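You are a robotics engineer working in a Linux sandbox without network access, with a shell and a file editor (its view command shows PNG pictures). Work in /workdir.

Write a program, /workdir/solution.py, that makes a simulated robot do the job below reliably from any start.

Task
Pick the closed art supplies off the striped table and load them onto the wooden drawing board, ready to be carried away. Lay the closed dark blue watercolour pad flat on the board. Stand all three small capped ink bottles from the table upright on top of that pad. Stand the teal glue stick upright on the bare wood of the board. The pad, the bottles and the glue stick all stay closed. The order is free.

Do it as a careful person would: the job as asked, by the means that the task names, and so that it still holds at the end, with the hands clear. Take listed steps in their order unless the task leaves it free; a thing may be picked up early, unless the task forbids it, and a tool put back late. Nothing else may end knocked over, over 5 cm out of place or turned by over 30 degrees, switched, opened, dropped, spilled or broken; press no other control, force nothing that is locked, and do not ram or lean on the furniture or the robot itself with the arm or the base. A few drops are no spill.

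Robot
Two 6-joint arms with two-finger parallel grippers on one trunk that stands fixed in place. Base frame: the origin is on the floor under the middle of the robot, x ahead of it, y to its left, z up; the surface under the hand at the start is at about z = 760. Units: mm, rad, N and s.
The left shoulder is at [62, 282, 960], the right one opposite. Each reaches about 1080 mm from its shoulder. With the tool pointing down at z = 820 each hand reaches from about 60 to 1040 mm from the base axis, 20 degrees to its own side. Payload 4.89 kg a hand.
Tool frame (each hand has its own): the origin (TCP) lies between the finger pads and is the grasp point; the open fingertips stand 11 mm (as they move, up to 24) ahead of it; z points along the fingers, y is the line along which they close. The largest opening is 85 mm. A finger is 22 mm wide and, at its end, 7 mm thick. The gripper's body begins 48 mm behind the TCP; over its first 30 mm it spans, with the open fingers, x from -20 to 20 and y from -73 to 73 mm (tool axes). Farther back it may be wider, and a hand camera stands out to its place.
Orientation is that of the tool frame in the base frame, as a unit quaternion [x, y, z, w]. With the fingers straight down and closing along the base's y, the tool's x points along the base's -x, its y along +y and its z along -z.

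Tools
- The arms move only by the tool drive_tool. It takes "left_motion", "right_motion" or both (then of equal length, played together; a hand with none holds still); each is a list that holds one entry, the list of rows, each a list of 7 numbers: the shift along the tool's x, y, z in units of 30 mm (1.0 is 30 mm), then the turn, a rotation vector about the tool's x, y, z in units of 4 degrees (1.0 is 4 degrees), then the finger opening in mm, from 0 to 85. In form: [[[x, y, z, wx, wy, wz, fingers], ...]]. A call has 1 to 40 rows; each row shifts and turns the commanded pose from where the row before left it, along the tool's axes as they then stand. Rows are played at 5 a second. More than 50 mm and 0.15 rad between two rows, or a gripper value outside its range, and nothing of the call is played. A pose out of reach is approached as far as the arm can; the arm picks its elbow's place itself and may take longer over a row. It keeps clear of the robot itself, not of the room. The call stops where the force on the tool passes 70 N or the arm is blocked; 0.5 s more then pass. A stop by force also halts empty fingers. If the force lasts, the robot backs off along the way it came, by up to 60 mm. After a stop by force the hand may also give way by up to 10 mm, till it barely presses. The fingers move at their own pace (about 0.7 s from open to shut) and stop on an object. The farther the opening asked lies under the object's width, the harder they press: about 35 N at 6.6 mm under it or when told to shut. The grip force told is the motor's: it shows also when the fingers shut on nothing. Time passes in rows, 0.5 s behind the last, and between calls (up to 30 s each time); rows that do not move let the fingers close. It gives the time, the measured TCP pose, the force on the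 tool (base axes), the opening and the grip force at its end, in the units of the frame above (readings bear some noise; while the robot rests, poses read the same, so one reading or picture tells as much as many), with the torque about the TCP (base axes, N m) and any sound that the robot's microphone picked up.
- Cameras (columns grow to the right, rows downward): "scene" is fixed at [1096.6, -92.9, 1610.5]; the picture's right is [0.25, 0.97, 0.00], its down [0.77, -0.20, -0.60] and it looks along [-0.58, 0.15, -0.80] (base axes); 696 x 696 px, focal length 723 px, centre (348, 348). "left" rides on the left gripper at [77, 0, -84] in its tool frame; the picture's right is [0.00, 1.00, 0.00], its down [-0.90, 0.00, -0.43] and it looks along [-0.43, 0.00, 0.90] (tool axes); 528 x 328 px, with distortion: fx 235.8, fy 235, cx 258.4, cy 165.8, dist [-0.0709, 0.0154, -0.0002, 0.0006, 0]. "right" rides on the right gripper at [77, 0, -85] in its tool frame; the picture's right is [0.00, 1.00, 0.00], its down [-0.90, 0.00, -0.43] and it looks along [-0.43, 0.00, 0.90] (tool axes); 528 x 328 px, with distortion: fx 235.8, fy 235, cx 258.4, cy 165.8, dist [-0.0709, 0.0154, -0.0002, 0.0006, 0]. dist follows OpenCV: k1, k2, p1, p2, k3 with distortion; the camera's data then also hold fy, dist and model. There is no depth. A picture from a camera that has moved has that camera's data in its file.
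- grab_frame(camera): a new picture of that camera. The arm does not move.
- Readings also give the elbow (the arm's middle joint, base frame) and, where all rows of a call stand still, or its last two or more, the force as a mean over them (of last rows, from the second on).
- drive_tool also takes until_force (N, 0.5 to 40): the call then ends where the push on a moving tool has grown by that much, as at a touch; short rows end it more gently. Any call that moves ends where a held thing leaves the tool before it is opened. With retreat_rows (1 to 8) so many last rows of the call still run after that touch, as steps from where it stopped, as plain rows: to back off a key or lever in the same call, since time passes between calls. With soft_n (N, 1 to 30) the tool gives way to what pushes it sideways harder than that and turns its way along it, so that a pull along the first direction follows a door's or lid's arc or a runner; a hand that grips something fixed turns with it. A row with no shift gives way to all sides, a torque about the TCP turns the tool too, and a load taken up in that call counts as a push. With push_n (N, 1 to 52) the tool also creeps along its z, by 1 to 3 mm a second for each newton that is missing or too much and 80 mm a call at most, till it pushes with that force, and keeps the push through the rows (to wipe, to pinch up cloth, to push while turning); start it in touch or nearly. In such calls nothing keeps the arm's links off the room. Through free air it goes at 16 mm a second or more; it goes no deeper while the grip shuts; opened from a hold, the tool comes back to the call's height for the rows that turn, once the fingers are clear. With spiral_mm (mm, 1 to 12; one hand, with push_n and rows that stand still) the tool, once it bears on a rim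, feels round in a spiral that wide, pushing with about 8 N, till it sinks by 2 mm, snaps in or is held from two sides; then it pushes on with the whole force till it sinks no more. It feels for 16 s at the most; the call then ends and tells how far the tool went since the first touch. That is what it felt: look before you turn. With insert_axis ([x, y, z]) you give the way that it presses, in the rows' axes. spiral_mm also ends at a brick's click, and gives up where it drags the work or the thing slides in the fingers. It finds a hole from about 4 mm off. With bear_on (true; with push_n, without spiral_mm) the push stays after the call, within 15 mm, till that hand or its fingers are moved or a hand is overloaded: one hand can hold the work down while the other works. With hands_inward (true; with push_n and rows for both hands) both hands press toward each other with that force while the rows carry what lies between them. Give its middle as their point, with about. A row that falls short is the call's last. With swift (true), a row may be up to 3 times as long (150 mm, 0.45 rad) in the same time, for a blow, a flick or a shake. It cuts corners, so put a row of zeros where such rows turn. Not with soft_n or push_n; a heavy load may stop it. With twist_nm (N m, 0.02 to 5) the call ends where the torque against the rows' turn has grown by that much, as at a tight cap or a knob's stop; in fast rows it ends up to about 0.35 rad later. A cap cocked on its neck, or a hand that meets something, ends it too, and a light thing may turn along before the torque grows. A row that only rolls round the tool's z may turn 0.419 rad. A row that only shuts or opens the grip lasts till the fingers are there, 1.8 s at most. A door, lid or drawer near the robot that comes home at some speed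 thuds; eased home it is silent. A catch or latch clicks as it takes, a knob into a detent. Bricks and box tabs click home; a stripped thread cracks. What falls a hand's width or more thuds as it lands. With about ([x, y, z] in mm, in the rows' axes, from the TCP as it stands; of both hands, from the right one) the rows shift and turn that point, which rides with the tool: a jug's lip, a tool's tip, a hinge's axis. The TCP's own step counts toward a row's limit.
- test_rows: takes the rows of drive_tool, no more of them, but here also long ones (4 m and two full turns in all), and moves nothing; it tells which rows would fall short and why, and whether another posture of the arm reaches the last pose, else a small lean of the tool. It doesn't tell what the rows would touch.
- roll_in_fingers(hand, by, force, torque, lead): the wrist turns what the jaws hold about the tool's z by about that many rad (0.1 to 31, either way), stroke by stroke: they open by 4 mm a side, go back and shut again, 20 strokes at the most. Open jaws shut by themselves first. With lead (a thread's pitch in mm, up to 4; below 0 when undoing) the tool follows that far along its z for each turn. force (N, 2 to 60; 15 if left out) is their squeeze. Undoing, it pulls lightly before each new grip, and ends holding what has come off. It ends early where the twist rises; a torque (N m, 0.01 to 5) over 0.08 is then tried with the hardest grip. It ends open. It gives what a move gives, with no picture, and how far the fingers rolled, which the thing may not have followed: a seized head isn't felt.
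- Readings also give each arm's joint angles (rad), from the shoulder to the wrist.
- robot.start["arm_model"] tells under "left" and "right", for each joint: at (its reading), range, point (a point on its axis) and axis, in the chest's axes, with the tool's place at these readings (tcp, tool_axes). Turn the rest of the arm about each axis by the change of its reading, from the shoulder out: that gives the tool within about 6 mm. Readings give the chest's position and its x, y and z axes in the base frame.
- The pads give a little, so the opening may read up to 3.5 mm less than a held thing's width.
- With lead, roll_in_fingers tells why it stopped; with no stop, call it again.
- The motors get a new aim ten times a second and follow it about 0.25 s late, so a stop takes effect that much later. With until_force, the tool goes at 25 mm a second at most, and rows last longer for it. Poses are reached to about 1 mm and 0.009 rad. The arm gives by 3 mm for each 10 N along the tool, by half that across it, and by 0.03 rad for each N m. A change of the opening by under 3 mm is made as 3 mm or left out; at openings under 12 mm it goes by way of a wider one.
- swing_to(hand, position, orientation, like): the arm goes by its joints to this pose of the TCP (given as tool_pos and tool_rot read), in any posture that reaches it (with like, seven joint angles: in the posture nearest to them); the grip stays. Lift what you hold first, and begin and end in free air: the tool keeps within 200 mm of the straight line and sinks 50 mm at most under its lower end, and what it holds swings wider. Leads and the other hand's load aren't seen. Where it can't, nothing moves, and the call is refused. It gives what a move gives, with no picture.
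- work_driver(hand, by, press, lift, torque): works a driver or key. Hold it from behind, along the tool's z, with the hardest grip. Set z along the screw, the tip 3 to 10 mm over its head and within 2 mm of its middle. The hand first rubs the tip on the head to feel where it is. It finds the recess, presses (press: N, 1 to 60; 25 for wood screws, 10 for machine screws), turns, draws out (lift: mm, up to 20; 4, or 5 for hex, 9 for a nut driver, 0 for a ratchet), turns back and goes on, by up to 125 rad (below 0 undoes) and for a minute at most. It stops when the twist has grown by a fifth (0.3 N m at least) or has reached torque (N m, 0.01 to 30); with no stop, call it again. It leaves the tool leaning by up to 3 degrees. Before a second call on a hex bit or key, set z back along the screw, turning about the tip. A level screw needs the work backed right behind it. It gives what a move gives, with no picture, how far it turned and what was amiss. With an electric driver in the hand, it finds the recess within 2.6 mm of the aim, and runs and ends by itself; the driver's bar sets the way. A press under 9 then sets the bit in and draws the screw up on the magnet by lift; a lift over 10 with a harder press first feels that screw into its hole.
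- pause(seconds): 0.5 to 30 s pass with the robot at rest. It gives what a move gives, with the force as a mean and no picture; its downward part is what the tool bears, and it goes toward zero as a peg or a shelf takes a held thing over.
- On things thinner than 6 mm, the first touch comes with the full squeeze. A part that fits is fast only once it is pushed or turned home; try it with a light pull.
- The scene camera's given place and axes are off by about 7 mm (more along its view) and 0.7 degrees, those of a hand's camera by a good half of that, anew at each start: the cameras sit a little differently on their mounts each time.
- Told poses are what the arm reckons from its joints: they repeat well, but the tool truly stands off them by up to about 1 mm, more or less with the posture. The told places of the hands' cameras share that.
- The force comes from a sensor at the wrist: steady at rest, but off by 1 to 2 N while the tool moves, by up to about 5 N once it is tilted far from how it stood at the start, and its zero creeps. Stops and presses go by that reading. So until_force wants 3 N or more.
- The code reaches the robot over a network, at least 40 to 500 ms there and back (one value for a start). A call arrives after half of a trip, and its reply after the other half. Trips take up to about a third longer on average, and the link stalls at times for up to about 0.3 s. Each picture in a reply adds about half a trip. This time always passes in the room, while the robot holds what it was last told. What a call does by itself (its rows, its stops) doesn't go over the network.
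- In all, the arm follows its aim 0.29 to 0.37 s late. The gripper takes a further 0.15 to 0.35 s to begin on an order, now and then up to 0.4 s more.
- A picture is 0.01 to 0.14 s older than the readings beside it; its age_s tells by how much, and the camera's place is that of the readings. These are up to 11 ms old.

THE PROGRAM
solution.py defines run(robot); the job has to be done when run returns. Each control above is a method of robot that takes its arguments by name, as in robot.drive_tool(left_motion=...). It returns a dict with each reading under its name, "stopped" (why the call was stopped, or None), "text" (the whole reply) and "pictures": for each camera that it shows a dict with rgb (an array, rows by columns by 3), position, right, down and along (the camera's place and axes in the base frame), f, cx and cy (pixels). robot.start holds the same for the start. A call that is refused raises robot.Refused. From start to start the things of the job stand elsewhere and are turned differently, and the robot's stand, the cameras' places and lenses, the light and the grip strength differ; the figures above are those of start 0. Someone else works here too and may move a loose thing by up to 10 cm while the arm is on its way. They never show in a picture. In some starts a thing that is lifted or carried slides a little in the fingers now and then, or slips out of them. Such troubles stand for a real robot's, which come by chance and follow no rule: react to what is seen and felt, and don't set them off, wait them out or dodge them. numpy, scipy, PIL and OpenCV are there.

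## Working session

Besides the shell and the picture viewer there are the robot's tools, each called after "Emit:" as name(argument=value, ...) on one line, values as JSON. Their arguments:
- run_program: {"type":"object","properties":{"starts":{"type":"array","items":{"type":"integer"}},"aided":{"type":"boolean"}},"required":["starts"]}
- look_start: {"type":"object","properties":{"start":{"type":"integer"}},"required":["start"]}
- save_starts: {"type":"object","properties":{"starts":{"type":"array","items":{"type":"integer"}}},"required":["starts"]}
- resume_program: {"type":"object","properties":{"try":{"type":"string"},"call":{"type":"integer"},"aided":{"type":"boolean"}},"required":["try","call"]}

Start 0 reads:
time: 0.0
left_tool_pos: [553.2, 293.9, 1081.1]
left_tool_rot: [0.0, 1.0, 0.0, 0.0]
left_force: [0.0, 0.0, 0.0]
left_moment: [0.0, 0.0, 0.0]
left_grip_width: 85.1
left_grip_force: 0.0
left_joint angles: [-0.016, 0.009, 0.0, 1.719, 1.73, 1.571, -0.016]
left_elbow: [63.9, 413.0, 1385.0]
right_tool_pos: [597.5, -209.5, 1064.7]
right_tool_rot: [0.0, 1.0, 0.0, 0.0]
right_force: [0.0, 0.0, 0.0]
right_moment: [0.0, 0.0, 0.0]
right_grip_width: 85.1
right_grip_force: 0.1
right_joint angles: [0.14, 0.18, 0.0, 1.573, 1.752, 1.571, 0.14]
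right_elbow: [134.0, -403.1, 1378.1]
chest position: [0.0, 0.2, 960.1]
chest axes: [[1.0, -0.0002, 0.0], [0.0002, 1.0, 0.0], [0.0, 0.0, 1.0]]
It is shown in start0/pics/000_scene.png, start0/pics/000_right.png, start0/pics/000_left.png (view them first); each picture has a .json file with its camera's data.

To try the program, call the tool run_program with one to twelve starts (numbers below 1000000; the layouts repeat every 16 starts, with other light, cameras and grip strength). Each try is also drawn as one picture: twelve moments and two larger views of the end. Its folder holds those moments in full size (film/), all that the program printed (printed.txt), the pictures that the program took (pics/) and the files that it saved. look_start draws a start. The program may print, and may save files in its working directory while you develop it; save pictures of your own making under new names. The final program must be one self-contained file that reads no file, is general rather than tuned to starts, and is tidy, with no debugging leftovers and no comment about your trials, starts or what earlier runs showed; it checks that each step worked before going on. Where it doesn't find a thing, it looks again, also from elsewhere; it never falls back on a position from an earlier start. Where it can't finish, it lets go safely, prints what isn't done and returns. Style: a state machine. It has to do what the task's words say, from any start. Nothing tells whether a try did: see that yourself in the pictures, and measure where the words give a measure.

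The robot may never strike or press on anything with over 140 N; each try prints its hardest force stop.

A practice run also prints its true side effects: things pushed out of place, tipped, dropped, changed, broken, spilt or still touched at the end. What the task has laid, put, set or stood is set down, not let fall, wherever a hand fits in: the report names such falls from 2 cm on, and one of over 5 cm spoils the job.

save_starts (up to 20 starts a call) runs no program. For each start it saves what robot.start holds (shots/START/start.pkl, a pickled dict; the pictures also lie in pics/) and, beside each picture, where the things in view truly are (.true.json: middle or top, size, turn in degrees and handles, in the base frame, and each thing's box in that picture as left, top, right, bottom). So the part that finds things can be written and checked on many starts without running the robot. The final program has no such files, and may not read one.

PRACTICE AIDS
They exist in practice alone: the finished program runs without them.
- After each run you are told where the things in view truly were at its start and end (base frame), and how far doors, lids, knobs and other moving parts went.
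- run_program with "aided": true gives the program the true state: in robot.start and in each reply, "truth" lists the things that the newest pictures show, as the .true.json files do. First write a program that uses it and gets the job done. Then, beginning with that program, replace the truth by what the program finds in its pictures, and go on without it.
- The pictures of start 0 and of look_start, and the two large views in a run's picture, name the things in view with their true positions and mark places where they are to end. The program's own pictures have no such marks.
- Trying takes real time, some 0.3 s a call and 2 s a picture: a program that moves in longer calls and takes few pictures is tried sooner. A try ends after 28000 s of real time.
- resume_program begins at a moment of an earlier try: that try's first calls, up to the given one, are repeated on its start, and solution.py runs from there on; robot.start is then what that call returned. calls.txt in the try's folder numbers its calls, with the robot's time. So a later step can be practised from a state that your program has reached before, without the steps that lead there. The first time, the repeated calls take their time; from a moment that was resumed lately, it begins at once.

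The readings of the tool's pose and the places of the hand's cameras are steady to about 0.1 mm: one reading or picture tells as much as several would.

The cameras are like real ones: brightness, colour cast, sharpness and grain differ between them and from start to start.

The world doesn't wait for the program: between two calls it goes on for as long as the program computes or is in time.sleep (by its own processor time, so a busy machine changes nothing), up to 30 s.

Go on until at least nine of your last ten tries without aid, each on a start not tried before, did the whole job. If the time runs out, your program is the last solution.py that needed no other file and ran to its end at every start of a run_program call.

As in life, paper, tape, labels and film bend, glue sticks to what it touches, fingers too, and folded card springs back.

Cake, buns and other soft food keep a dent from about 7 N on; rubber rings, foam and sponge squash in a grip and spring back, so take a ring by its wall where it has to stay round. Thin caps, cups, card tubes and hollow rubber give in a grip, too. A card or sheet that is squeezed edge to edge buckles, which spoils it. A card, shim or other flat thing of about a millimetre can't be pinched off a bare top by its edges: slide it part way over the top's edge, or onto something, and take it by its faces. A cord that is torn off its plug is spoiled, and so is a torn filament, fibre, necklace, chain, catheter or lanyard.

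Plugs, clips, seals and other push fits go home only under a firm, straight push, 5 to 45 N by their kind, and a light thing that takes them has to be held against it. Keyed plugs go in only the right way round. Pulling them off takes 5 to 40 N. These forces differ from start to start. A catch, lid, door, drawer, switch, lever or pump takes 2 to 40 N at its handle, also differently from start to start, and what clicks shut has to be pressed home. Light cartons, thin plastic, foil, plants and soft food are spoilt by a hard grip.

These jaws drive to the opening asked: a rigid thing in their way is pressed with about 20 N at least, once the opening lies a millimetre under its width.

```bash
cd /workdir; ls -laR . | head -50; cat start0/pics/*.json; nproc; python3 -V; python3 -c "import cv2, scipy, numpy; print(cv2.__version__, scipy.__version__, numpy.__version__)"
```

```text
.:
total 16
drwxr-xr-x  4 agent agent 4096 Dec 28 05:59 .
drwxr-xr-x 22 root  root  4096 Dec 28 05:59 ..
drwxr-xr-x  2 agent agent 4096 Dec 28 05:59 pics
drwxr-xr-x  3 agent agent 4096 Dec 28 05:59 start0

./pics:
total 8
drwxr-xr-x 2 agent agent 4096 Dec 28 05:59 .
drwxr-xr-x 4 agent agent 4096 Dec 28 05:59 ..

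./start0:
total 12
drwxr-xr-x 3 agent agent 4096 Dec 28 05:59 .
drwxr-xr-x 4 agent agent 4096 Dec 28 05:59 ..
drwxr-xr-x 2 agent agent 4096 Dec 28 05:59 pics

./start0/pics:
total 1160
drwxr-xr-x 2 agent agent   4096 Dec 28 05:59 .
drwxr-xr-x 3 agent agent   4096 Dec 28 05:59 ..
-rw-r--r-- 1 agent agent    273 Jan  1  1970 000_left.json
-rw-r--r-- 1 agent agent 267304 Jan  1  1970 000_left.png
-rw-r--r-- 1 agent agent    272 Jan  1  1970 000_right.json
-rw-r--r-- 1 agent agent 251900 Jan  1  1970 000_right.png
-rw-r--r-- 1 agent agent    195 Jan  1  1970 000_scene.json
-rw-r--r-- 1 agent agent 639884 Jan  1  1970 000_scene.png
{"position": [476.1, 293.5, 1166.3], "right": [0.0015, 1.0, 0.0006], "down": [0.9014, -0.0017, 0.4332], "along": [0.4332, -0.0001, -0.9014], "f": 235.8, "cx": 258.4, "cy": 165.8, "fy": 235.0, "dist": [-0.0709, 0.0154, -0.0002, 0.0006, 0], "model": "radial", "age_s": 0.036}{"position": [520.4, -209.9, 1149.4], "right": [0.0013, 1.0, 0.0003], "down": [0.9019, -0.0013, 0.432], "along": [0.432, -0.0003, -0.9019], "f": 235.8, "cx": 258.4, "cy": 165.8, "fy": 235.0, "dist": [-0.0709, 0.0154, -0.0002, 0.0006, 0], "model": "radial", "age_s": 0.026}{"position": [1096.6, -92.9, 1610.5], "right": [0.2524, 0.9676, 0.0], "down": [0.7707, -0.2011, -0.6046], "along": [-0.585, 0.1526, -0.7965], "f": 722.9, "cx": 348.0, "cy": 348.0, "age_s": 0.042}2
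Python 3.13.15
4.12.0 1.16.1 2.3.5
```

View /workdir/start0/pics/000_scene.png

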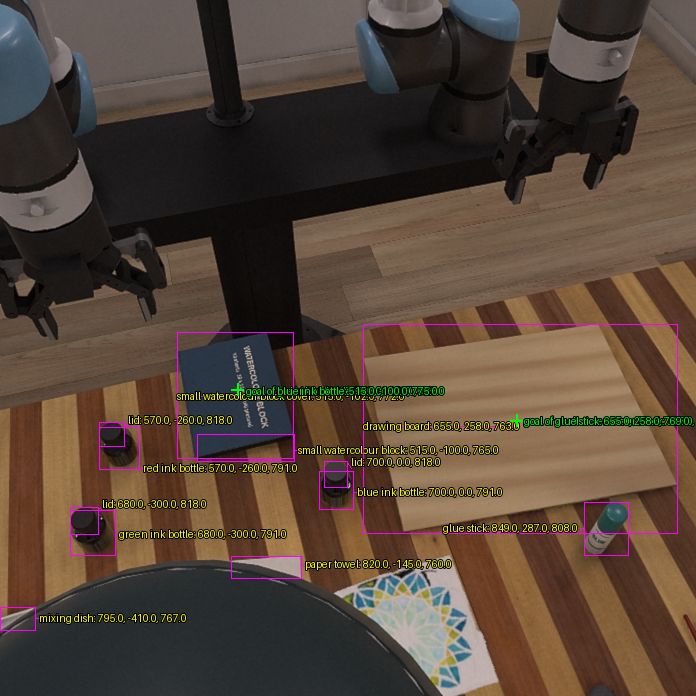

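View /workdir/start0/pics/000_right.png

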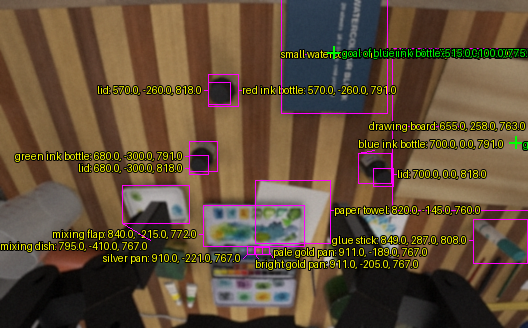

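View /workdir/start0/pics/000_left.png

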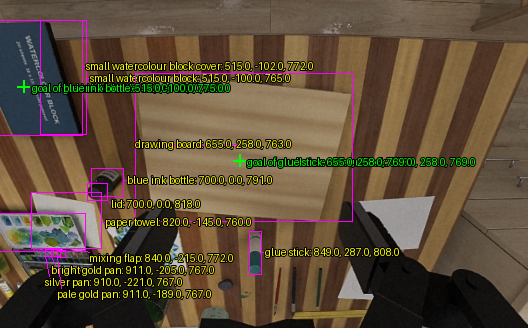

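Emit:
save_starts(starts=[0,1,2,3,4,5,6,7,8,9,10,11,12,13,14,15])

```text
shots/0: start.pkl, pics/000_scene.true.json, pics/000_right.true.json, pics/000_left.true.json
shots/1: start.pkl, pics/000_scene.true.json, pics/000_right.true.json, pics/000_left.true.json
shots/2: start.pkl, pics/000_scene.true.json, pics/000_right.true.json, pics/000_left.true.json
shots/3: start.pkl, pics/000_scene.true.json, pics/000_right.true.json, pics/000_left.true.json
shots/4: start.pkl, pics/000_scene.true.json, pics/000_right.true.json, pics/000_left.true.json
shots/5: start.pkl, pics/000_scene.true.json, pics/000_right.true.json, pics/000_left.true.json
shots/6: start.pkl, pics/000_scene.true.json, pics/000_right.true.json, pics/000_left.true.json
shots/7: start.pkl, pics/000_scene.true.json, pics/000_right.true.json, pics/000_left.true.json
shots/8: start.pkl, pics/000_scene.true.json, pics/000_right.true.json, pics/000_left.true.json
shots/9: start.pkl, pics/000_scene.true.json, pics/000_right.true.json, pics/000_left.true.json
shots/10: start.pkl, pics/000_scene.true.json, pics/000_right.true.json, pics/000_left.true.json
shots/11: start.pkl, pics/000_scene.true.json, pics/000_right.true.json, pics/000_left.true.json
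shots/12: start.pkl, pics/000_scene.true.json, pics/000_right.true.json, pics/000_left.true.json
shots/13: start.pkl, pics/000_scene.true.json, pics/000_right.true.json, pics/000_left.true.json
shots/14: start.pkl, pics/000_scene.true.json, pics/000_right.true.json, pics/000_left.true.json
shots/15: start.pkl, pics/000_scene.true.json, pics/000_right.true.json, pics/000_left.true.json
```

```bash
cd /workdir; ls -R shots/0; cat shots/0/pics/000_scene.true.json; echo; cat shots/0/pics/000_right.true.json; echo; cat shots/0/pics/000_left.true.json; python3 -c "
import pickle
d=pickle.load(open('shots/0/start.pkl','rb'))
for k,v in d.items():
    if k=='pictures':
        for c,p in v.items(): print(c,{a:(b if a!='rgb' else b.shape) for a,b in p.items()})
    else: print(k,repr(v))
"
```

```text
shots/0:
pics
start.pkl

shots/0/pics:
000_left.json
000_left.png
000_left.true.json
000_right.json
000_right.png
000_right.true.json
000_scene.json
000_scene.png
000_scene.true.json
{"time_s": 0.0, "things": [{"name": "small watercolour block", "centre": [515.0, -100.0, 765.0], "size": [180.0, 130.0, 11.0], "yaw": 0.0, "tilt": 0, "foot_top_z": [760.0, 771.0], "box": [197, 434, 294, 461]}, {"name": "drawing board", "centre": [655.0, 258.0, 763.0], "size": [360.0, 270.0, 6.0], "yaw": 85.0, "tilt": 0, "foot_top_z": [760.0, 766.0], "box": [363, 324, 677, 533]}, {"name": "red ink bottle", "centre": [570.0, -260.0, 791.0], "size": [42.0, 42.0, 62.0], "yaw": -90.0, "tilt": 0, "foot_top_z": [760.0, 822.0], "box": [99, 427, 139, 469]}, {"name": "green ink bottle", "centre": [680.0, -300.0, 791.0], "size": [42.0, 42.0, 62.0], "yaw": -90.0, "tilt": 0, "foot_top_z": [760.0, 822.0], "box": [70, 510, 115, 555]}, {"name": "blue ink bottle", "centre": [700.0, 0.0, 791.0], "size": [42.0, 42.0, 62.0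], "yaw": -90.0, "tilt": 0, "foot_top_z": [760.0, 822.0], "box": [319, 471, 353, 509]}, {"name": "glue stick", "centre": [849.0, 287.0, 808.0], "size": [25.0, 24.0, 97.0], "yaw": 36.0, "tilt": 0, "foot_top_z": [760.0, 857.0], "box": [584, 502, 628, 555]}, {"name": "lid", "centre": [570.0, -260.0, 818.0], "size": [28.0, 28.0, 14.0], "yaw": -90.0, "tilt": 0, "foot_top_z": [811.0, 824.0], "box": [99, 422, 124, 446]}, {"name": "lid", "centre": [680.0, -300.0, 818.0], "size": [28.0, 28.0, 14.0], "yaw": -90.0, "tilt": 0, "foot_top_z": [811.0, 824.0], "box": [70, 507, 98, 534]}, {"name": "small watercolour block cover", "centre": [515.0, -102.0, 772.0], "moves": "turns", "axis": [-1.0, 0.0, 0.0], "pivot": [515.0, -35.0, 772.0], "now": -0.0, "shut_open": [0.0, 180.0], "box": [177, 332, 293, 458]}, {"name": "lid", "centre": [700.0, 0.0, 818.0], "size": [28.0, 28.0, 14.0], "yaw": -90.0, "tilt": 0, "foot_top_z": [811.0, 824.0], "box": [324, 461, 347, 487]}, {"name": "mixing flap", "centre": [840.0, -215.0, 772.0], "handles": [[789.0, -214.0, 774.0]], "moves": "turns", "axis": [0.0, -1.0, 0.0], "pivot": [893.0, -215.0, 775.0], "now": 180.0, "shut_open": [0.0, 180.0]}, {"name": "paper towel", "centre": [820.0, -145.0, 760.0], "corners": [[899.0, -89.0, 761.0], [767.0, -64.0, 761.0], [740.0, -201.0, 760.0], [873.0, -227.0, 760.0]], "top_z": 761.0, "own_corners": [[767.0, -64.0, 761.0], [740.0, -201.0, 760.0], [873.0, -227.0, 760.0], [899.0, -89.0, 761.0]], "lies_open": 0.0, "box": [231, 556, 301, 578]}, {"name": "mixing dish", "centre": [795.0, -410.0, 767.0], "size": [120.0, 85.0, 14.0], "yaw": -87.0, "tilt": 0, "foot_top_z": [760.0, 774.0], "box": [0, 607, 35, 630]}, {"name": "bright gold pan", "centre": [911.0, -205.0, 767.0], "size": [16.0, 18.0, 10.0], "yaw": -90.0, "tilt": 0, "foot_top_z":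 [763.0, 772.0]}, {"name": "silver pan", "centre": [910.0, -221.0, 767.0], "size": [16.0, 18.0, 10.0], "yaw": -90.0, "tilt": 0, "foot_top_z": [763.0, 772.0]}, {"name": "pale gold pan", "centre": [911.0, -189.0, 767.0], "size": [16.0, 18.0, 10.0], "yaw": -90.0, "tilt": 0, "foot_top_z": [763.0, 772.0]}]}
{"time_s": 0.0, "things": [{"name": "small watercolour block", "centre": [515.0, -100.0, 765.0], "size": [180.0, 130.0, 11.0], "yaw": 0.0, "tilt": 0, "foot_top_z": [760.0, 771.0]}, {"name": "drawing board", "centre": [655.0, 258.0, 763.0], "size": [360.0, 270.0, 6.0], "yaw": 85.0, "tilt": 0, "foot_top_z": [760.0, 766.0], "box": [392, 48, 532, 210]}, {"name": "red ink bottle", "centre": [570.0, -260.0, 791.0], "size": [42.0, 42.0, 62.0], "yaw": -90.0, "tilt": 0, "foot_top_z": [760.0, 822.0], "box": [208, 74, 238, 106]}, {"name": "green ink bottle", "centre": [680.0, -300.0, 791.0], "size": [42.0, 42.0, 62.0], "yaw": -90.0, "tilt": 0, "foot_top_z": [760.0, 822.0], "box": [189, 141, 217, 171]}, {"name": "blue ink bottle", "centre": [700.0, 0.0, 791.0], "size": [42.0, 42.0, 62.0], "yaw": -90.0, "tilt": 0, "foot_top_z": [760.0, 822.0], "box": [358, 153, 391, 183]}, {"name": "glue stick", "centre": [849.0, 287.0, 808.0], "size": [25.0, 24.0, 97.0], "yaw": 36.0, "tilt": 0, "foot_top_z": [760.0, 857.0], "box": [473, 219, 527, 263]}, {"name": "lid", "centre": [570.0, -260.0, 818.0], "size": [28.0, 28.0, 14.0], "yaw": -90.0, "tilt": 0, "foot_top_z": [811.0, 824.0], "box": [208, 82, 230, 104]}, {"name": "lid", "centre": [680.0, -300.0, 818.0], "size": [28.0, 28.0, 14.0], "yaw": -90.0, "tilt": 0, "foot_top_z": [811.0, 824.0], "box": [189, 155, 208, 174]}, {"name": "small watercolour block cover", "centre": [515.0, -102.0, 772.0], "moves": "turns", "axis": [-1.0, 0.0, 0.0], "pivot": [515.0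, -35.0, 772.0], "now": -0.0, "shut_open": [0.0, 180.0], "box": [281, -10, 387, 113]}, {"name": "lid", "centre": [700.0, 0.0, 818.0], "size": [28.0, 28.0, 14.0], "yaw": -90.0, "tilt": 0, "foot_top_z": [811.0, 824.0], "box": [373, 168, 393, 186]}, {"name": "mixing flap", "centre": [840.0, -215.0, 772.0], "handles": [[789.0, -214.0, 774.0]], "moves": "turns", "axis": [0.0, -1.0, 0.0], "pivot": [893.0, -215.0, 775.0], "now": 180.0, "shut_open": [0.0, 180.0], "box": [203, 205, 304, 246]}, {"name": "paper towel", "centre": [820.0, -145.0, 760.0], "corners": [[899.0, -89.0, 761.0], [767.0, -64.0, 761.0], [740.0, -201.0, 760.0], [873.0, -227.0, 760.0]], "top_z": 761.0, "own_corners": [[767.0, -64.0, 761.0], [740.0, -201.0, 760.0], [873.0, -227.0, 760.0], [899.0, -89.0, 761.0]], "lies_open": 0.0, "box": [255, 180, 330, 243]}, {"name": "mixing dish", "centre": [795.0, -410.0, 767.0], "size": [120.0, 85.0, 14.0], "yaw": -87.0, "tilt": 0, "foot_top_z": [760.0, 774.0], "box": [122, 185, 189, 223]}, {"name": "bright gold pan", "centre": [911.0, -205.0, 767.0], "size": [16.0, 18.0, 10.0], "yaw": -90.0, "tilt": 0, "foot_top_z": [763.0, 772.0], "box": [255, 247, 262, 254]}, {"name": "silver pan", "centre": [910.0, -221.0, 767.0], "size": [16.0, 18.0, 10.0], "yaw": -90.0, "tilt": 0, "foot_top_z": [763.0, 772.0], "box": [247, 246, 254, 254]}, {"name": "pale gold pan", "centre": [911.0, -189.0, 767.0], "size": [16.0, 18.0, 10.0], "yaw": -90.0, "tilt": 0, "foot_top_z": [763.0, 772.0], "box": [262, 247, 269, 254]}]}
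{"time_s": 0.0, "things": [{"name": "small watercolour block", "centre": [515.0, -100.0, 765.0], "size": [180.0, 130.0, 11.0], "yaw": 0.0, "tilt": 0, "foot_top_z": [760.0, 771.0], "box": [40, 20, 86, 134]}, {"name": "drawing board", "centre": [655.0, 258.0, 763.0], "size": [360.0, 270.0, 6.0], "yaw": 85.0, "tilt": 0, "foot_top_z": [760.0, 766.0], "box": [135, 73, 352, 221]}, {"name": "red ink bottle", "centre": [570.0, -260.0, 791.0], "size": [42.0, 42.0, 62.0], "yaw": -90.0, "tilt": 0, "foot_top_z": [760.0, 822.0]}, {"name": "green ink bottle", "centre": [680.0, -300.0, 791.0], "size": [42.0, 42.0, 62.0], "yaw": -90.0, "tilt": 0, "foot_top_z": [760.0, 822.0]}, {"name": "blue ink bottle", "centre": [700.0, 0.0, 791.0], "size": [42.0, 42.0, 62.0], "yaw": -90.0, "tilt": 0, "foot_top_z": [760.0, 822.0], "box": [91, 168, 123, 196]}, {"name": "glue stick", "centre": [849.0, 287.0, 808.0], "size": [25.0, 24.0, 97.0], "yaw": 36.0, "tilt": 0, "foot_top_z": [760.0, 857.0], "box": [249, 231, 261, 274]}, {"name": "lid", "centre": [570.0, -260.0, 818.0], "size": [28.0, 28.0, 14.0], "yaw": -90.0, "tilt": 0, "foot_top_z": [811.0, 824.0]}, {"name": "lid", "centre": [680.0, -300.0, 818.0], "size": [28.0, 28.0, 14.0], "yaw": -90.0, "tilt": 0, "foot_top_z": [811.0, 824.0]}, {"name": "small watercolour block cover", "centre": [515.0, -102.0, 772.0], "moves": "turns", "axis": [-1.0, 0.0, 0.0], "pivot": [515.0, -35.0, 772.0], "now": -0.0, "shut_open": [0.0, 180.0], "box": [-14, 20, 82, 135]}, {"name": "lid", "centre": [700.0, 0.0, 818.0], "size": [28.0, 28.0, 14.0], "yaw": -90.0, "tilt": 0, "foot_top_z": [811.0, 824.0], "box": [87, 183, 107, 200]}, {"name": "mixing flap", "centre": [840.0, -215.0, 772.0], "handles": [[789.0, -214.0, 774.0]], "moves": "turns", "axis": [0.0, -1.0, 0.0], "pivot":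 [893.0, -215.0, 775.0], "now": 180.0, "shut_open": [0.0, 180.0], "box": [-10, 213, 85, 251]}, {"name": "paper towel", "centre": [820.0, -145.0, 760.0], "corners": [[899.0, -89.0, 761.0], [767.0, -64.0, 761.0], [740.0, -201.0, 760.0], [873.0, -227.0, 760.0]], "top_z": 761.0, "own_corners": [[767.0, -64.0, 761.0], [740.0, -201.0, 760.0], [873.0, -227.0, 760.0], [899.0, -89.0, 761.0]], "lies_open": 0.0, "box": [31, 192, 101, 248]}, {"name": "mixing dish", "centre": [795.0, -410.0, 767.0], "size": [120.0, 85.0, 14.0], "yaw": -87.0, "tilt": 0, "foot_top_z": [760.0, 774.0]}, {"name": "bright gold pan", "centre": [911.0, -205.0, 767.0], "size": [16.0, 18.0, 10.0], "yaw": -90.0, "tilt": 0, "foot_top_z": [763.0, 772.0], "box": [51, 249, 60, 256]}, {"name": "silver pan", "centre": [910.0, -221.0, 767.0], "size": [16.0, 18.0, 10.0], "yaw": -90.0, "tilt": 0, "foot_top_z": [763.0, 772.0], "box": [45, 249, 53, 256]}, {"name": "pale gold pan", "centre": [911.0, -189.0, 767.0], "size": [16.0, 18.0, 10.0], "yaw": -90.0, "tilt": 0, "foot_top_z": [763.0, 772.0], "box": [57, 250, 65, 257]}]}stopped None
text 'time: 0.0\nleft_tool_pos: [553.2, 293.9, 1081.1]\nleft_tool_rot: [0.0, 1.0, 0.0, 0.0]\nleft_force: [0.0, 0.0, 0.0]\nleft_moment: [0.0, 0.0, 0.0]\nleft_grip_width: 85.1\nleft_grip_force: 0.0\nleft_joint angles: [-0.016, 0.009, 0.0, 1.719, 1.73, 1.571, -0.016]\nleft_elbow: [63.9, 413.0, 1385.0]\nright_tool_pos: [597.5, -209.5, 1064.7]\nright_tool_rot: [0.0, 1.0, 0.0, 0.0]\nright_force: [0.0, 0.0, 0.0]\nright_moment: [0.0, 0.0, 0.0]\nright_grip_width: 85.1\nright_grip_force: 0.1\nright_joint angles: [0.14, 0.18, 0.0, 1.573, 1.752, 1.571, 0.14]\nright_elbow: [134.0, -403.1, 1378.1]\nchest position: [0.0, 0.2, 960.1]\nchest axes: [[1.0, -0.0002, 0.0], [0.0002, 1.0, 0.0], [0.0, 0.0, 1.0]]'
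time 0.0
left_tool_pos [553.2, 293.9, 1081.1]
left_tool_rot [0.0, 1.0, 0.0, 0.0]
left_force [0.0, 0.0, 0.0]
left_moment [0.0, 0.0, 0.0]
left_grip_width 85.1
left_grip_force 0.0
left_joint angles [-0.016, 0.009, 0.0, 1.719, 1.73, 1.571, -0.016]
left_elbow [63.9, 413.0, 1385.0]
right_tool_pos [597.5, -209.5, 1064.7]
right_tool_rot [0.0, 1.0, 0.0, 0.0]
right_force [0.0, 0.0, 0.0]
right_moment [0.0, 0.0, 0.0]
right_grip_width 85.1
right_grip_force 0.1
right_joint angles [0.14, 0.18, 0.0, 1.573, 1.752, 1.571, 0.14]
right_elbow [134.0, -403.1, 1378.1]
chest position [0.0, 0.2, 960.1]
chest axes [[1.0, -0.0002, 0.0], [0.0002, 1.0, 0.0], [0.0, 0.0, 1.0]]
scene {'position': array([1096.6,  -92.9, 1610.5]), 'right': array([0.2524, 0.9676, 0.    ]), 'down': array([ 0.7707, -0.2011, -0.6046]), 'along': array([-0.585 ,  0.1526, -0.7965]), 'f': 722.9, 'cx': 348.0, 'cy': 348.0, 'age_s': 0.042, 'rgb': (696, 696, 3)}
right {'position': array([ 520.4, -209.9, 1149.4]), 'right': array([1.3e-03, 1.0e+00, 3.0e-04]), 'down': array([ 0.9019, -0.0013,  0.432 ]), 'along': array([ 4.320e-01, -3.000e-04, -9.019e-01]), 'f': 235.8, 'cx': 258.4, 'cy': 165.8, 'fy': 235.0, 'dist': array([-0.0709,  0.0154, -0.0002,  0.0006,  0.    ]), 'model': 'radial', 'age_s': 0.026, 'rgb': (328, 528, 3)}
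left {'position': array([ 476.1,  293.5, 1166.3]), 'right': array([1.5e-03, 1.0e+00, 6.0e-04]), 'down': array([ 0.9014, -0.0017,  0.4332]), 'along': array([ 4.332e-01, -1.000e-04, -9.014e-01]), 'f': 235.8, 'cx': 258.4, 'cy': 165.8, 'fy': 235.0, 'dist': array([-0.0709,  0.0154, -0.0002,  0.0006,  0.    ]), 'model': 'radial', 'age_s': 0.036, 'rgb': (328, 528, 3)}
arm_model {'left': {'at': [-0.01606, 0.00908, 0.0, 1.71985, 1.72945, 1.5708, -0.01641], 'range': [[-2.96706, 2.96706], [-1.65806, 1.95477], [0.0, 0.0], [0.03491, 2.86234], [-1.15192, 4.76475], [-2.96706, 2.96706], [-3.05433, 3.05433]], 'point': [[60.0, 420.0, 0.0], [62.2, 282.0, 0.0], [62.2, 282.0, 0.0], [64.0, 413.1, 425.0], [451.0, 419.3, 363.3], [453.1, 292.3, 363.3], [553.1, 293.9, 263.3]], 'axis': [[0.0, 0.0, -1.0], [-0.016, 0.9999, 0.0], [0.0, 0.0, 0.0], [-0.016, 0.9999, 0.0], [0.016, -0.9999, 0.0], [0.9999, 0.016, 0.0005], [-0.0005, -0.0001, 1.0]], 'slides': [False, False, False, False, False, False, False], 'tcp': [553.2, 293.9, 121.3], 'tool_axes': [[-1.0, 0.0004, -0.0005], [0.0004, 1.0, 0.0001], [0.0005, 0.0001, -1.0]]}, 'right': {'at': [0.13945, 0.18029, 0.0, 1.57341, 1.75318, 1.5708, 0.13963], 'range': [[-2.96706, 2.96706], [-1.65806, 1.95477], [0.0, 0.0], [0.03491, 2.86234], [-1.15192, 4.76475], [-2.96706, 2.96706], [-3.05433, 3.05433]], 'point': [[60.0, -420.0, 0.0], [40.8, -283.3, 0.0], [40.8, -283.3, 0.0], [134.5, -402.5, 418.1], [516.2, -348.9, 346.8], [498.6, -223.2, 346.8], [597.5, -209.3, 246.8]], 'axis': [[0.0, 0.0, 1.0], [-0.139, 0.9903, 0.0], [0.0, 0.0, 0.0], [-0.139, 0.9903, 0.0], [0.139, -0.9903, 0.0], [-0.9903, -0.139, 0.0005], [-0.0005, -0.0001, -1.0]], 'slides': [False, False, False, False, False, False, False], 'tcp': [597.5, -209.3, 104.8], 'tool_axes': [[-1.0, 0.0002, 0.0005], [0.0002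, 1.0, -0.0001], [-0.0005, -0.0001, -1.0]]}}
```

```bash
cd /workdir; cat > tools_sum.py <<'E'
import json,pickle,numpy as np,cv2
for s in range(16):
    d=pickle.load(open(f'shots/{s}/start.pkl','rb'))
    T={}
    for c in ['scene','right','left']:
        for t in json.load(open(f'shots/{s}/pics/000_{c}.true.json'))['things']:
            T[(t['name'],tuple(t['centre']))]=t
    print('START',s,d['left_tool_pos'],d['right_tool_pos'],d['left_tool_rot'],d['chest position'],d['chest axes'][0],d['pictures']['scene']['position'])
    for (n,c),t in T.items():
        if n=='lid' or 'pan' in n: continue
        print('   ',n,c,t.get('size'),t.get('yaw'),t.get('foot_top_z'),t.get('pivot',''),t.get('axis',''))
for k in range(4):
    rows=[]
    for s in range(4*k,4*k+4):
        d=pickle.load(open(f'shots/{s}/start.pkl','rb'))['pictures']
        h=np.vstack([d['left']['rgb'],d['right']['rgb'],np.zeros((40,528,3),np.uint8)])
        im=np.hstack([d['scene']['rgb'],h]).copy()
        cv2.putText(im,str(s),(10,30),0,1,(255,255,0),2)
        rows.append(im)
    im=np.vstack([np.hstack(rows[:2]),np.hstack(rows[2:])])
    cv2.imwrite(f'pics/sum{k}.png',im[...,::-1])
E
python3 tools_sum.py
```

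```text
START 0 [553.2, 293.9, 1081.1] [597.5, -209.5, 1064.7] [0.0, 1.0, 0.0, 0.0] [0.0, 0.2, 960.1] [1.0, -0.0002, 0.0] [1096.6  -92.9 1610.5]
    small watercolour block (515.0, -100.0, 765.0) [180.0, 130.0, 11.0] 0.0 [760.0, 771.0]  
    drawing board (655.0, 258.0, 763.0) [360.0, 270.0, 6.0] 85.0 [760.0, 766.0]  
    red ink bottle (570.0, -260.0, 791.0) [42.0, 42.0, 62.0] -90.0 [760.0, 822.0]  
    green ink bottle (680.0, -300.0, 791.0) [42.0, 42.0, 62.0] -90.0 [760.0, 822.0]  
    blue ink bottle (700.0, 0.0, 791.0) [42.0, 42.0, 62.0] -90.0 [760.0, 822.0]  
    glue stick (849.0, 287.0, 808.0) [25.0, 24.0, 97.0] 36.0 [760.0, 857.0]  
    small watercolour block cover (515.0, -102.0, 772.0) None None None [515.0, -35.0, 772.0] [-1.0, 0.0, 0.0]
    mixing flap (840.0, -215.0, 772.0) None None None [893.0, -215.0, 775.0] [0.0, -1.0, 0.0]
    paper towel (820.0, -145.0, 760.0) None None None  
    mixing dish (795.0, -410.0, 767.0) [120.0, 85.0, 14.0] -87.0 [760.0, 774.0]  
START 1 [620.2, 208.3, 1001.7] [581.9, -285.4, 1090.6] [0.0, 1.0, 0.0, 0.0] [-0.0, 0.0, 960.0] [1.0, -0.0002, 0.0] [ 880.9 -606.5 1370.7]
    small watercolour block (465.0, -69.0, 765.0) [180.0, 130.0, 11.0] 100.0 [760.0, 771.0]  
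    drawing board (541.0, 288.0, 763.0) [360.0, 270.0, 6.0] 86.0 [760.0, 766.0]  
    red ink bottle (520.0, -260.0, 791.0) [42.0, 42.0, 62.0] -90.0 [760.0, 822.0]  
    green ink bottle (630.0, -300.0, 791.0) [42.0, 42.0, 62.0] -90.0 [760.0, 822.0]  
    blue ink bottle (650.0, 0.0, 791.0) [42.0, 42.0, 62.0] -90.0 [760.0, 822.0]  
    glue stick (782.0, 174.0, 808.0) [25.0, 24.0, 97.0] 10.0 [760.0, 857.0]  
    flower painting (843.0, 30.0, 761.0) None None None  
    mixing dish (745.0, -410.0, 767.0) [120.0, 85.0, 14.0] -87.0 [760.0, 774.0]  
    mixing flap (790.0, -215.0, 772.0) None None None [843.0, -215.0, 775.0] [0.0, -1.0, 0.0]
    small watercolour block cover (466.0, -69.0, 772.0) None None None [401.0, -81.0, 772.0] [0.18, -0.98, 0.0]
    paper towel (770.0, -145.0, 760.0) None None None  
    kneaded eraser (964.0, 208.0, 766.0) None None None  
START 2 [659.7, 361.0, 1040.9] [591.6, -218.5, 1009.4] [0.0, 1.0, 0.0, 0.0] [0.1, -0.0, 960.0] [1.0, -0.0002, 0.0] [1111.4  472.7 1571.6]
    small watercolour block (547.0, -52.0, 765.0) [180.0, 130.0, 11.0] 104.0 [760.0, 771.0]  
    drawing board (581.0, 289.0, 763.0) [360.0, 270.0, 6.0] 0.0 [760.0, 766.0]  
    red ink bottle (570.0, -210.0, 791.0) [42.0, 42.0, 62.0] -90.0 [760.0, 822.0]  
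    green ink bottle (680.0, -250.0, 791.0) [42.0, 42.0, 62.0] -90.0 [760.0, 822.0]  
    blue ink bottle (700.0, 50.0, 791.0) [42.0, 42.0, 62.0] -90.0 [760.0, 822.0]  
    glue stick (852.0, 463.0, 808.0) [25.0, 24.0, 97.0] 36.0 [760.0, 857.0]  
    small watercolour block cover (548.0, -52.0, 772.0) None None None [484.0, -67.0, 772.0] [0.24, -0.97, 0.0]
    mixing flap (840.0, -165.0, 772.0) None None None [893.0, -165.0, 775.0] [0.0, -1.0, 0.0]
    mixing dish (795.0, -360.0, 767.0) [120.0, 85.0, 14.0] -87.0 [760.0, 774.0]  
    paper towel (820.0, -95.0, 760.0) None None None  
START 3 [703.4, 370.4, 999.8] [669.2, -280.0, 1044.4] [0.0, 1.0, 0.0, 0.0] [0.1, -0.1, 959.9] [1.0, -0.0002, 0.0] [1079.2 -557.  1528.9]
    small watercolour block (583.0, -77.0, 765.0) [180.0, 130.0, 11.0] 8.0 [760.0, 771.0]  
    drawing board (651.0, 273.0, 763.0) [360.0, 270.0, 6.0] -123.0 [760.0, 766.0]  
    red ink bottle (620.0, -260.0, 791.0) [42.0, 42.0, 62.0] -90.0 [760.0, 822.0]  
    green ink bottle (730.0, -300.0, 791.0) [42.0, 42.0, 62.0] -90.0 [760.0, 822.0]  
    blue ink bottle (750.0, 0.0, 791.0) [42.0, 42.0, 62.0] -90.0 [760.0, 822.0]  
    glue stick (1040.0, 153.0, 808.0) [25.0, 24.0, 97.0] -104.0 [760.0, 857.0]  
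    small watercolour block cover (583.0, -79.0, 772.0) None None None [574.0, -13.0, 772.0] [-0.99, -0.15, 0.0]
    mixing dish (845.0, -410.0, 767.0) [120.0, 85.0, 14.0] -87.0 [760.0, 774.0]  
    mixing flap (890.0, -215.0, 772.0) None None None [943.0, -215.0, 775.0] [0.0, -1.0, 0.0]
    blank sheet (875.0, 590.0, 760.0) None None None  
    paper towel (870.0, -145.0, 760.0) None None None  
START 4 [665.8, 222.4, 1009.3] [556.8, -211.6, 1060.9] [0.0, 1.0, 0.0, 0.0] [0.0, -0.1, 960.0] [1.0, -0.0002, 0.0] [1086.8 -844.4 1616.5]
    small watercolour block (537.0, -45.0, 765.0) [180.0, 130.0, 11.0] -114.0 [760.0, 771.0]  
    drawing board (734.0, 279.0, 763.0) [360.0, 270.0, 6.0] -175.0 [760.0, 766.0]  
    red ink bottle (570.0, -260.0, 791.0) [42.0, 42.0, 62.0] -90.0 [760.0, 822.0]  
    green ink bottle (680.0, -300.0, 791.0) [42.0, 42.0, 62.0] -90.0 [760.0, 822.0]  
    blue ink bottle (700.0, 0.0, 791.0) [42.0, 42.0, 62.0] -90.0 [760.0, 822.0]  
    glue stick (955.0, 204.0, 808.0) [25.0, 24.0, 97.0] -16.0 [760.0, 857.0]  
    small watercolour block cover (536.0, -45.0, 772.0) None None None [596.0, -71.0, 772.0] [0.41, 0.91, 0.0]
    flower painting (893.0, 30.0, 761.0) None None None  
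    mixing flap (840.0, -215.0, 772.0) None None None [893.0, -215.0, 775.0] [0.0, -1.0, 0.0]
    paper towel (820.0, -145.0, 760.0) None None None  
    kneaded eraser (1014.0, 208.0, 766.0) None None None  
    mixing dish (795.0, -410.0, 767.0) [120.0, 85.0, 14.0] -87.0 [760.0, 774.0]  
START 5 [548.4, 115.8, 1004.8] [488.8, -272.8, 1101.1] [0.0, 1.0, 0.0, 0.0] [-0.0, -0.1, 960.1] [1.0, -0.0002, 0.0] [ 778.2 -709.9 1511.1]
    small watercolour block (557.0, -174.0, 765.0) [180.0, 130.0, 11.0] 162.0 [760.0, 771.0]  
    drawing board (625.0, 144.0, 763.0) [360.0, 270.0, 6.0] 177.0 [760.0, 766.0]  
    red ink bottle (570.0, -310.0, 791.0) [42.0, 42.0, 62.0] -90.0 [760.0, 822.0]  
    green ink bottle (680.0, -350.0, 791.0) [42.0, 42.0, 62.0] -90.0 [760.0, 822.0]  
    blue ink bottle (700.0, -50.0, 791.0) [42.0, 42.0, 62.0] -90.0 [760.0, 822.0]  
    glue stick (1031.0, 75.0, 808.0) [25.0, 24.0, 97.0] -75.0 [760.0, 857.0]  
    small watercolour block cover (557.0, -173.0, 772.0) None None None [537.0, -236.0, 772.0] [0.95, -0.31, 0.0]
    flower painting (893.0, -20.0, 761.0) None None None  
START 6 [512.3, 228.3, 1010.6] [538.5, -156.3, 1107.8] [0.0, 1.0, 0.0, 0.0] [0.0, -0.2, 959.8] [1.0, -0.0002, 0.0] [1047.8  564.6 1519.7]
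    small watercolour block (498.0, -98.0, 765.0) [180.0, 130.0, 11.0] 176.0 [760.0, 771.0]  
    drawing board (597.0, 287.0, 763.0) [360.0, 270.0, 6.0] -100.0 [760.0, 766.0]  
    red ink bottle (520.0, -210.0, 791.0) [42.0, 42.0, 62.0] -90.0 [760.0, 822.0]  
    green ink bottle (630.0, -250.0, 791.0) [42.0, 42.0, 62.0] -90.0 [760.0, 822.0]  
    blue ink bottle (650.0, 50.0, 791.0) [42.0, 42.0, 62.0] -90.0 [760.0, 822.0]  
    glue stick (868.0, 232.0, 808.0) [25.0, 24.0, 97.0] -132.0 [760.0, 857.0]  
    small watercolour block cover (498.0, -97.0, 772.0) None None None [493.0, -163.0, 772.0] [1.0, -0.07, 0.0]
    mixing flap (790.0, -165.0, 772.0) None None None [843.0, -165.0, 775.0] [0.0, -1.0, 0.0]
    paper towel (770.0, -95.0, 760.0) None None None  
    flower painting (843.0, 80.0, 761.0) None None None  
START 7 [658.8, 303.2, 1093.5] [655.8, -292.6, 1043.8] [0.0, 1.0, 0.0, 0.0] [0.2, 0.0, 960.1] [1.0, -0.0002, 0.0] [ 972.3 -636.8 1497.4]
    small watercolour block (507.0, -18.0, 765.0) [180.0, 130.0, 11.0] 179.0 [760.0, 771.0]  
    drawing board (550.0, 266.0, 763.0) [360.0, 270.0, 6.0] -172.0 [760.0, 766.0]  
    red ink bottle (520.0, -260.0, 791.0) [42.0, 42.0, 62.0] -90.0 [760.0, 822.0]  
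    green ink bottle (630.0, -300.0, 791.0) [42.0, 42.0, 62.0] -90.0 [760.0, 822.0]  
    blue ink bottle (650.0, 0.0, 791.0) [42.0, 42.0, 62.0] -90.0 [760.0, 822.0]  
    glue stick (1012.0, 150.0, 808.0) [25.0, 24.0, 97.0] 19.0 [760.0, 857.0]  
    mixing flap (790.0, -215.0, 772.0) None None None [843.0, -215.0, 775.0] [0.0, -1.0, 0.0]
    mixing dish (745.0, -410.0, 767.0) [120.0, 85.0, 14.0] -87.0 [760.0, 774.0]  
    paper towel (770.0, -145.0, 760.0) None None None  
START 8 [634.1, 206.3, 1102.0] [557.9, -287.4, 1016.9] [0.0, 1.0, 0.0, 0.0] [0.1, 0.1, 960.0] [1.0, -0.0002, 0.0] [1165.9  369.3 1451. ]
    small watercolour block (532.0, -125.0, 765.0) [180.0, 130.0, 11.0] 27.0 [760.0, 771.0]  
    drawing board (622.0, 275.0, 763.0) [360.0, 270.0, 6.0] 3.0 [760.0, 766.0]  
    red ink bottle (570.0, -260.0, 791.0) [42.0, 42.0, 62.0] -90.0 [760.0, 822.0]  
    green ink bottle (680.0, -300.0, 791.0) [42.0, 42.0, 62.0] -90.0 [760.0, 822.0]  
    blue ink bottle (700.0, 0.0, 791.0) [42.0, 42.0, 62.0] -90.0 [760.0, 822.0]  
    glue stick (767.0, -17.0, 808.0) [25.0, 24.0, 97.0] 9.0 [760.0, 857.0]  
    small watercolour block cover (533.0, -126.0, 772.0) None None None [503.0, -67.0, 772.0] [-0.89, -0.45, 0.0]
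    mixing dish (795.0, -410.0, 767.0) [120.0, 85.0, 14.0] -87.0 [760.0, 774.0]  
    mixing flap (840.0, -215.0, 772.0) None None None [893.0, -215.0, 775.0] [0.0, -1.0, 0.0]
    paper towel (820.0, -145.0, 760.0) None None None  
START 9 [568.7, 185.2, 1038.0] [644.3, -353.8, 1103.1] [0.0, 1.0, 0.0, 0.0] [-0.0, 0.0, 960.2] [1.0, 0.0, 0.0] [ 978.5 -461.2 1517.7]
    small watercolour block (486.0, -62.0, 765.0) [180.0, 130.0, 11.0] 0.0 [760.0, 771.0]  
    drawing board (576.0, 184.0, 763.0) [360.0, 270.0, 6.0] -178.0 [760.0, 766.0]  
    red ink bottle (520.0, -260.0, 791.0) [42.0, 42.0, 62.0] -90.0 [760.0, 822.0]  
    green ink bottle (630.0, -300.0, 791.0) [42.0, 42.0, 62.0] -90.0 [760.0, 822.0]  
    blue ink bottle (650.0, 0.0, 791.0) [42.0, 42.0, 62.0] -90.0 [760.0, 822.0]  
    glue stick (828.0, 245.0, 808.0) [25.0, 24.0, 97.0] 166.0 [760.0, 857.0]  
    mixing dish (745.0, -410.0, 767.0) [120.0, 85.0, 14.0] -87.0 [760.0, 774.0]  
    small watercolour block cover (486.0, -63.0, 772.0) None None None [486.0, 3.0, 772.0] [-1.0, 0.01, 0.0]
    mixing flap (790.0, -215.0, 772.0) None None None [843.0, -215.0, 775.0] [0.0, -1.0, 0.0]
    measuring jug (745.0, -640.0, 832.0) [173.0, 120.0, 145.0] -98.0 [760.0, 905.0]  
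    sponge (890.0, -400.0, 776.0) None None None  
START 10 [538.3, 317.6, 1039.1] [602.7, -198.7, 1028.5] [0.001, 1.0, -0.001, 0.0] [0.1, 0.1, 959.8] [1.0, -0.0002, 0.0] [1012.1 -654.7 1458.5]
    small watercolour block (561.0, -68.0, 765.0) [180.0, 130.0, 11.0] -9.0 [760.0, 771.0]  
    drawing board (581.0, 389.0, 763.0) [360.0, 270.0, 6.0] 93.0 [760.0, 766.0]  
    red ink bottle (570.0, -260.0, 791.0) [42.0, 42.0, 62.0] -90.0 [760.0, 822.0]  
    green ink bottle (680.0, -300.0, 791.0) [42.0, 42.0, 62.0] -90.0 [760.0, 822.0]  
    blue ink bottle (700.0, 0.0, 791.0) [42.0, 42.0, 62.0] -90.0 [760.0, 822.0]  
    glue stick (1068.0, 211.0, 808.0) [25.0, 24.0, 97.0] -47.0 [760.0, 857.0]  
    small watercolour block cover (561.0, -70.0, 772.0) None None None [572.0, -4.0, 772.0] [-0.99, 0.16, 0.0]
    paper towel (820.0, -145.0, 760.0) None None None  
    mixing flap (840.0, -215.0, 772.0) None None None [893.0, -215.0, 775.0] [0.0, -1.0, 0.0]
    mixing dish (795.0, -410.0, 767.0) [120.0, 85.0, 14.0] -87.0 [760.0, 774.0]  
START 11 [672.2, 260.7, 1065.4] [623.8, -303.7, 1060.8] [0.0, 1.0, 0.0, 0.0] [0.1, 0.2, 960.0] [1.0, -0.0002, 0.0] [1151.3 -420.1 1394.1]
    small watercolour block (491.0, -134.0, 765.0) [180.0, 130.0, 11.0] 116.0 [760.0, 771.0]  
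    drawing board (539.0, 240.0, 763.0) [360.0, 270.0, 6.0] -101.0 [760.0, 766.0]  
    red ink bottle (520.0, -310.0, 791.0) [42.0, 42.0, 62.0] -90.0 [760.0, 822.0]  
    green ink bottle (630.0, -350.0, 791.0) [42.0, 42.0, 62.0] -90.0 [760.0, 822.0]  
    blue ink bottle (650.0, -50.0, 791.0) [42.0, 42.0, 62.0] -90.0 [760.0, 822.0]  
    glue stick (769.0, 245.0, 808.0) [25.0, 24.0, 97.0] 110.0 [760.0, 857.0]  
    mixing flap (790.0, -265.0, 772.0) None None None [843.0, -265.0, 775.0] [0.0, -1.0, 0.0]
    paper towel (770.0, -195.0, 760.0) None None None  
    mixing dish (745.0, -460.0, 767.0) [120.0, 85.0, 14.0] -87.0 [760.0, 774.0]  
    small watercolour block cover (492.0, -133.0, 772.0) None None None [433.0, -163.0, 772.0] [0.44, -0.9, 0.0]
START 12 [561.7, 224.3, 1013.6] [539.0, -268.0, 1097.2] [-0.001, 1.0, 0.0, 0.0] [-0.1, 0.1, 960.0] [1.0, -0.0002, 0.0] [1003.  -480.2 1570.3]
    small watercolour block (592.0, -99.0, 765.0) [180.0, 130.0, 11.0] -91.0 [760.0, 771.0]  
    drawing board (608.0, 329.0, 763.0) [360.0, 270.0, 6.0] 179.0 [760.0, 766.0]  
    red ink bottle (570.0, -260.0, 791.0) [42.0, 42.0, 62.0] -90.0 [760.0, 822.0]  
    green ink bottle (680.0, -300.0, 791.0) [42.0, 42.0, 62.0] -90.0 [760.0, 822.0]  
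    blue ink bottle (700.0, 0.0, 791.0) [42.0, 42.0, 62.0] -90.0 [760.0, 822.0]  
    glue stick (900.0, 133.0, 808.0) [25.0, 24.0, 97.0] -6.0 [760.0, 857.0]  
    small watercolour block cover (590.0, -99.0, 772.0) None None None [657.0, -100.0, 772.0] [0.01, 1.0, 0.0]
    mixing dish (795.0, -410.0, 767.0) [120.0, 85.0, 14.0] -87.0 [760.0, 774.0]  
    mixing flap (840.0, -215.0, 772.0) None None None [893.0, -215.0, 775.0] [0.0, -1.0, 0.0]
START 13 [680.6, 334.5, 998.8] [650.3, -134.3, 1035.4] [0.001, 1.0, 0.0, 0.001] [-0.1, -0.1, 960.0] [1.0, -0.0002, 0.0] [  63.9  796.9 1457.1]
    small watercolour block (535.0, -66.0, 765.0) [180.0, 130.0, 11.0] -25.0 [760.0, 771.0]  
    drawing board (584.0, 442.0, 763.0) [360.0, 270.0, 6.0] -95.0 [760.0, 766.0]  
    red ink bottle (570.0, -210.0, 791.0) [42.0, 42.0, 62.0] -90.0 [760.0, 822.0]  
    green ink bottle (680.0, -250.0, 791.0) [42.0, 42.0, 62.0] -90.0 [760.0, 822.0]  
    blue ink bottle (700.0, 50.0, 791.0) [42.0, 42.0, 62.0] -90.0 [760.0, 822.0]  
    glue stick (798.0, 195.0, 808.0) [25.0, 24.0, 97.0] -26.0 [760.0, 857.0]  
    small watercolour block cover (534.0, -67.0, 772.0) None None None [562.0, -7.0, 772.0] [-0.91, 0.42, 0.0]
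    paper towel (820.0, -95.0, 760.0) None None None  
    mixing flap (840.0, -165.0, 772.0) None None None [893.0, -165.0, 775.0] [0.0, -1.0, 0.0]
    brush drawer (646.0, 440.0, 648.0) None None None  [-1.0, 0.0, 0.0]
START 14 [557.4, 273.0, 1003.8] [552.0, -218.0, 1071.5] [0.0, 1.0, -0.002, 0.0] [0.1, 0.1, 960.0] [1.0, -0.0002, 0.0] [1106.5  693.8 1458.5]
    small watercolour block (540.0, -46.0, 765.0) [180.0, 130.0, 11.0] -41.0 [760.0, 771.0]  
    drawing board (632.0, 322.0, 763.0) [360.0, 270.0, 6.0] -171.0 [760.0, 766.0]  
    red ink bottle (570.0, -260.0, 791.0) [42.0, 42.0, 62.0] -90.0 [760.0, 822.0]  
    green ink bottle (680.0, -300.0, 791.0) [42.0, 42.0, 62.0] -90.0 [760.0, 822.0]  
    blue ink bottle (700.0, 0.0, 791.0) [42.0, 42.0, 62.0] -90.0 [760.0, 822.0]  
    glue stick (976.0, 273.0, 808.0) [25.0, 24.0, 97.0] -23.0 [760.0, 857.0]  
    small watercolour block cover (539.0, -47.0, 772.0) None None None [582.0, 3.0, 772.0] [-0.76, 0.65, 0.0]
    mixing flap (840.0, -215.0, 772.0) None None None [893.0, -215.0, 775.0] [0.0, -1.0, 0.0]
    paper towel (820.0, -145.0, 760.0) None None None  
    mixing dish (795.0, -410.0, 767.0) [120.0, 85.0, 14.0] -87.0 [760.0, 774.0]  
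START 15 [642.1, 359.0, 1011.0] [647.9, -169.3, 1021.6] [0.001, 1.0, -0.003, 0.001] [0.0, 0.1, 960.0] [1.0, -0.0002, 0.0] [1066.7  484.3 1654.5]
    small watercolour block (539.0, -43.0, 765.0) [180.0, 130.0, 11.0] 170.0 [760.0, 771.0]  
    drawing board (574.0, 332.0, 763.0) [360.0, 270.0, 6.0] 79.0 [760.0, 766.0]  
    red ink bottle (570.0, -210.0, 791.0) [42.0, 42.0, 62.0] -90.0 [760.0, 822.0]  
    green ink bottle (680.0, -250.0, 791.0) [42.0, 42.0, 62.0] -90.0 [760.0, 822.0]  
    blue ink bottle (700.0, 50.0, 791.0) [42.0, 42.0, 62.0] -90.0 [760.0, 822.0]  
    glue stick (899.0, 263.0, 808.0) [25.0, 24.0, 97.0] -24.0 [760.0, 857.0]  
    small watercolour block cover (539.0, -42.0, 772.0) None None None [528.0, -107.0, 772.0] [0.99, -0.17, 0.0]
    mixing flap (840.0, -165.0, 772.0) None None None [893.0, -165.0, 775.0] [0.0, -1.0, 0.0]
    paper towel (820.0, -95.0, 760.0) None None None  
    mixing dish (795.0, -360.0, 767.0) [120.0, 85.0, 14.0] -87.0 [760.0, 774.0]  
```

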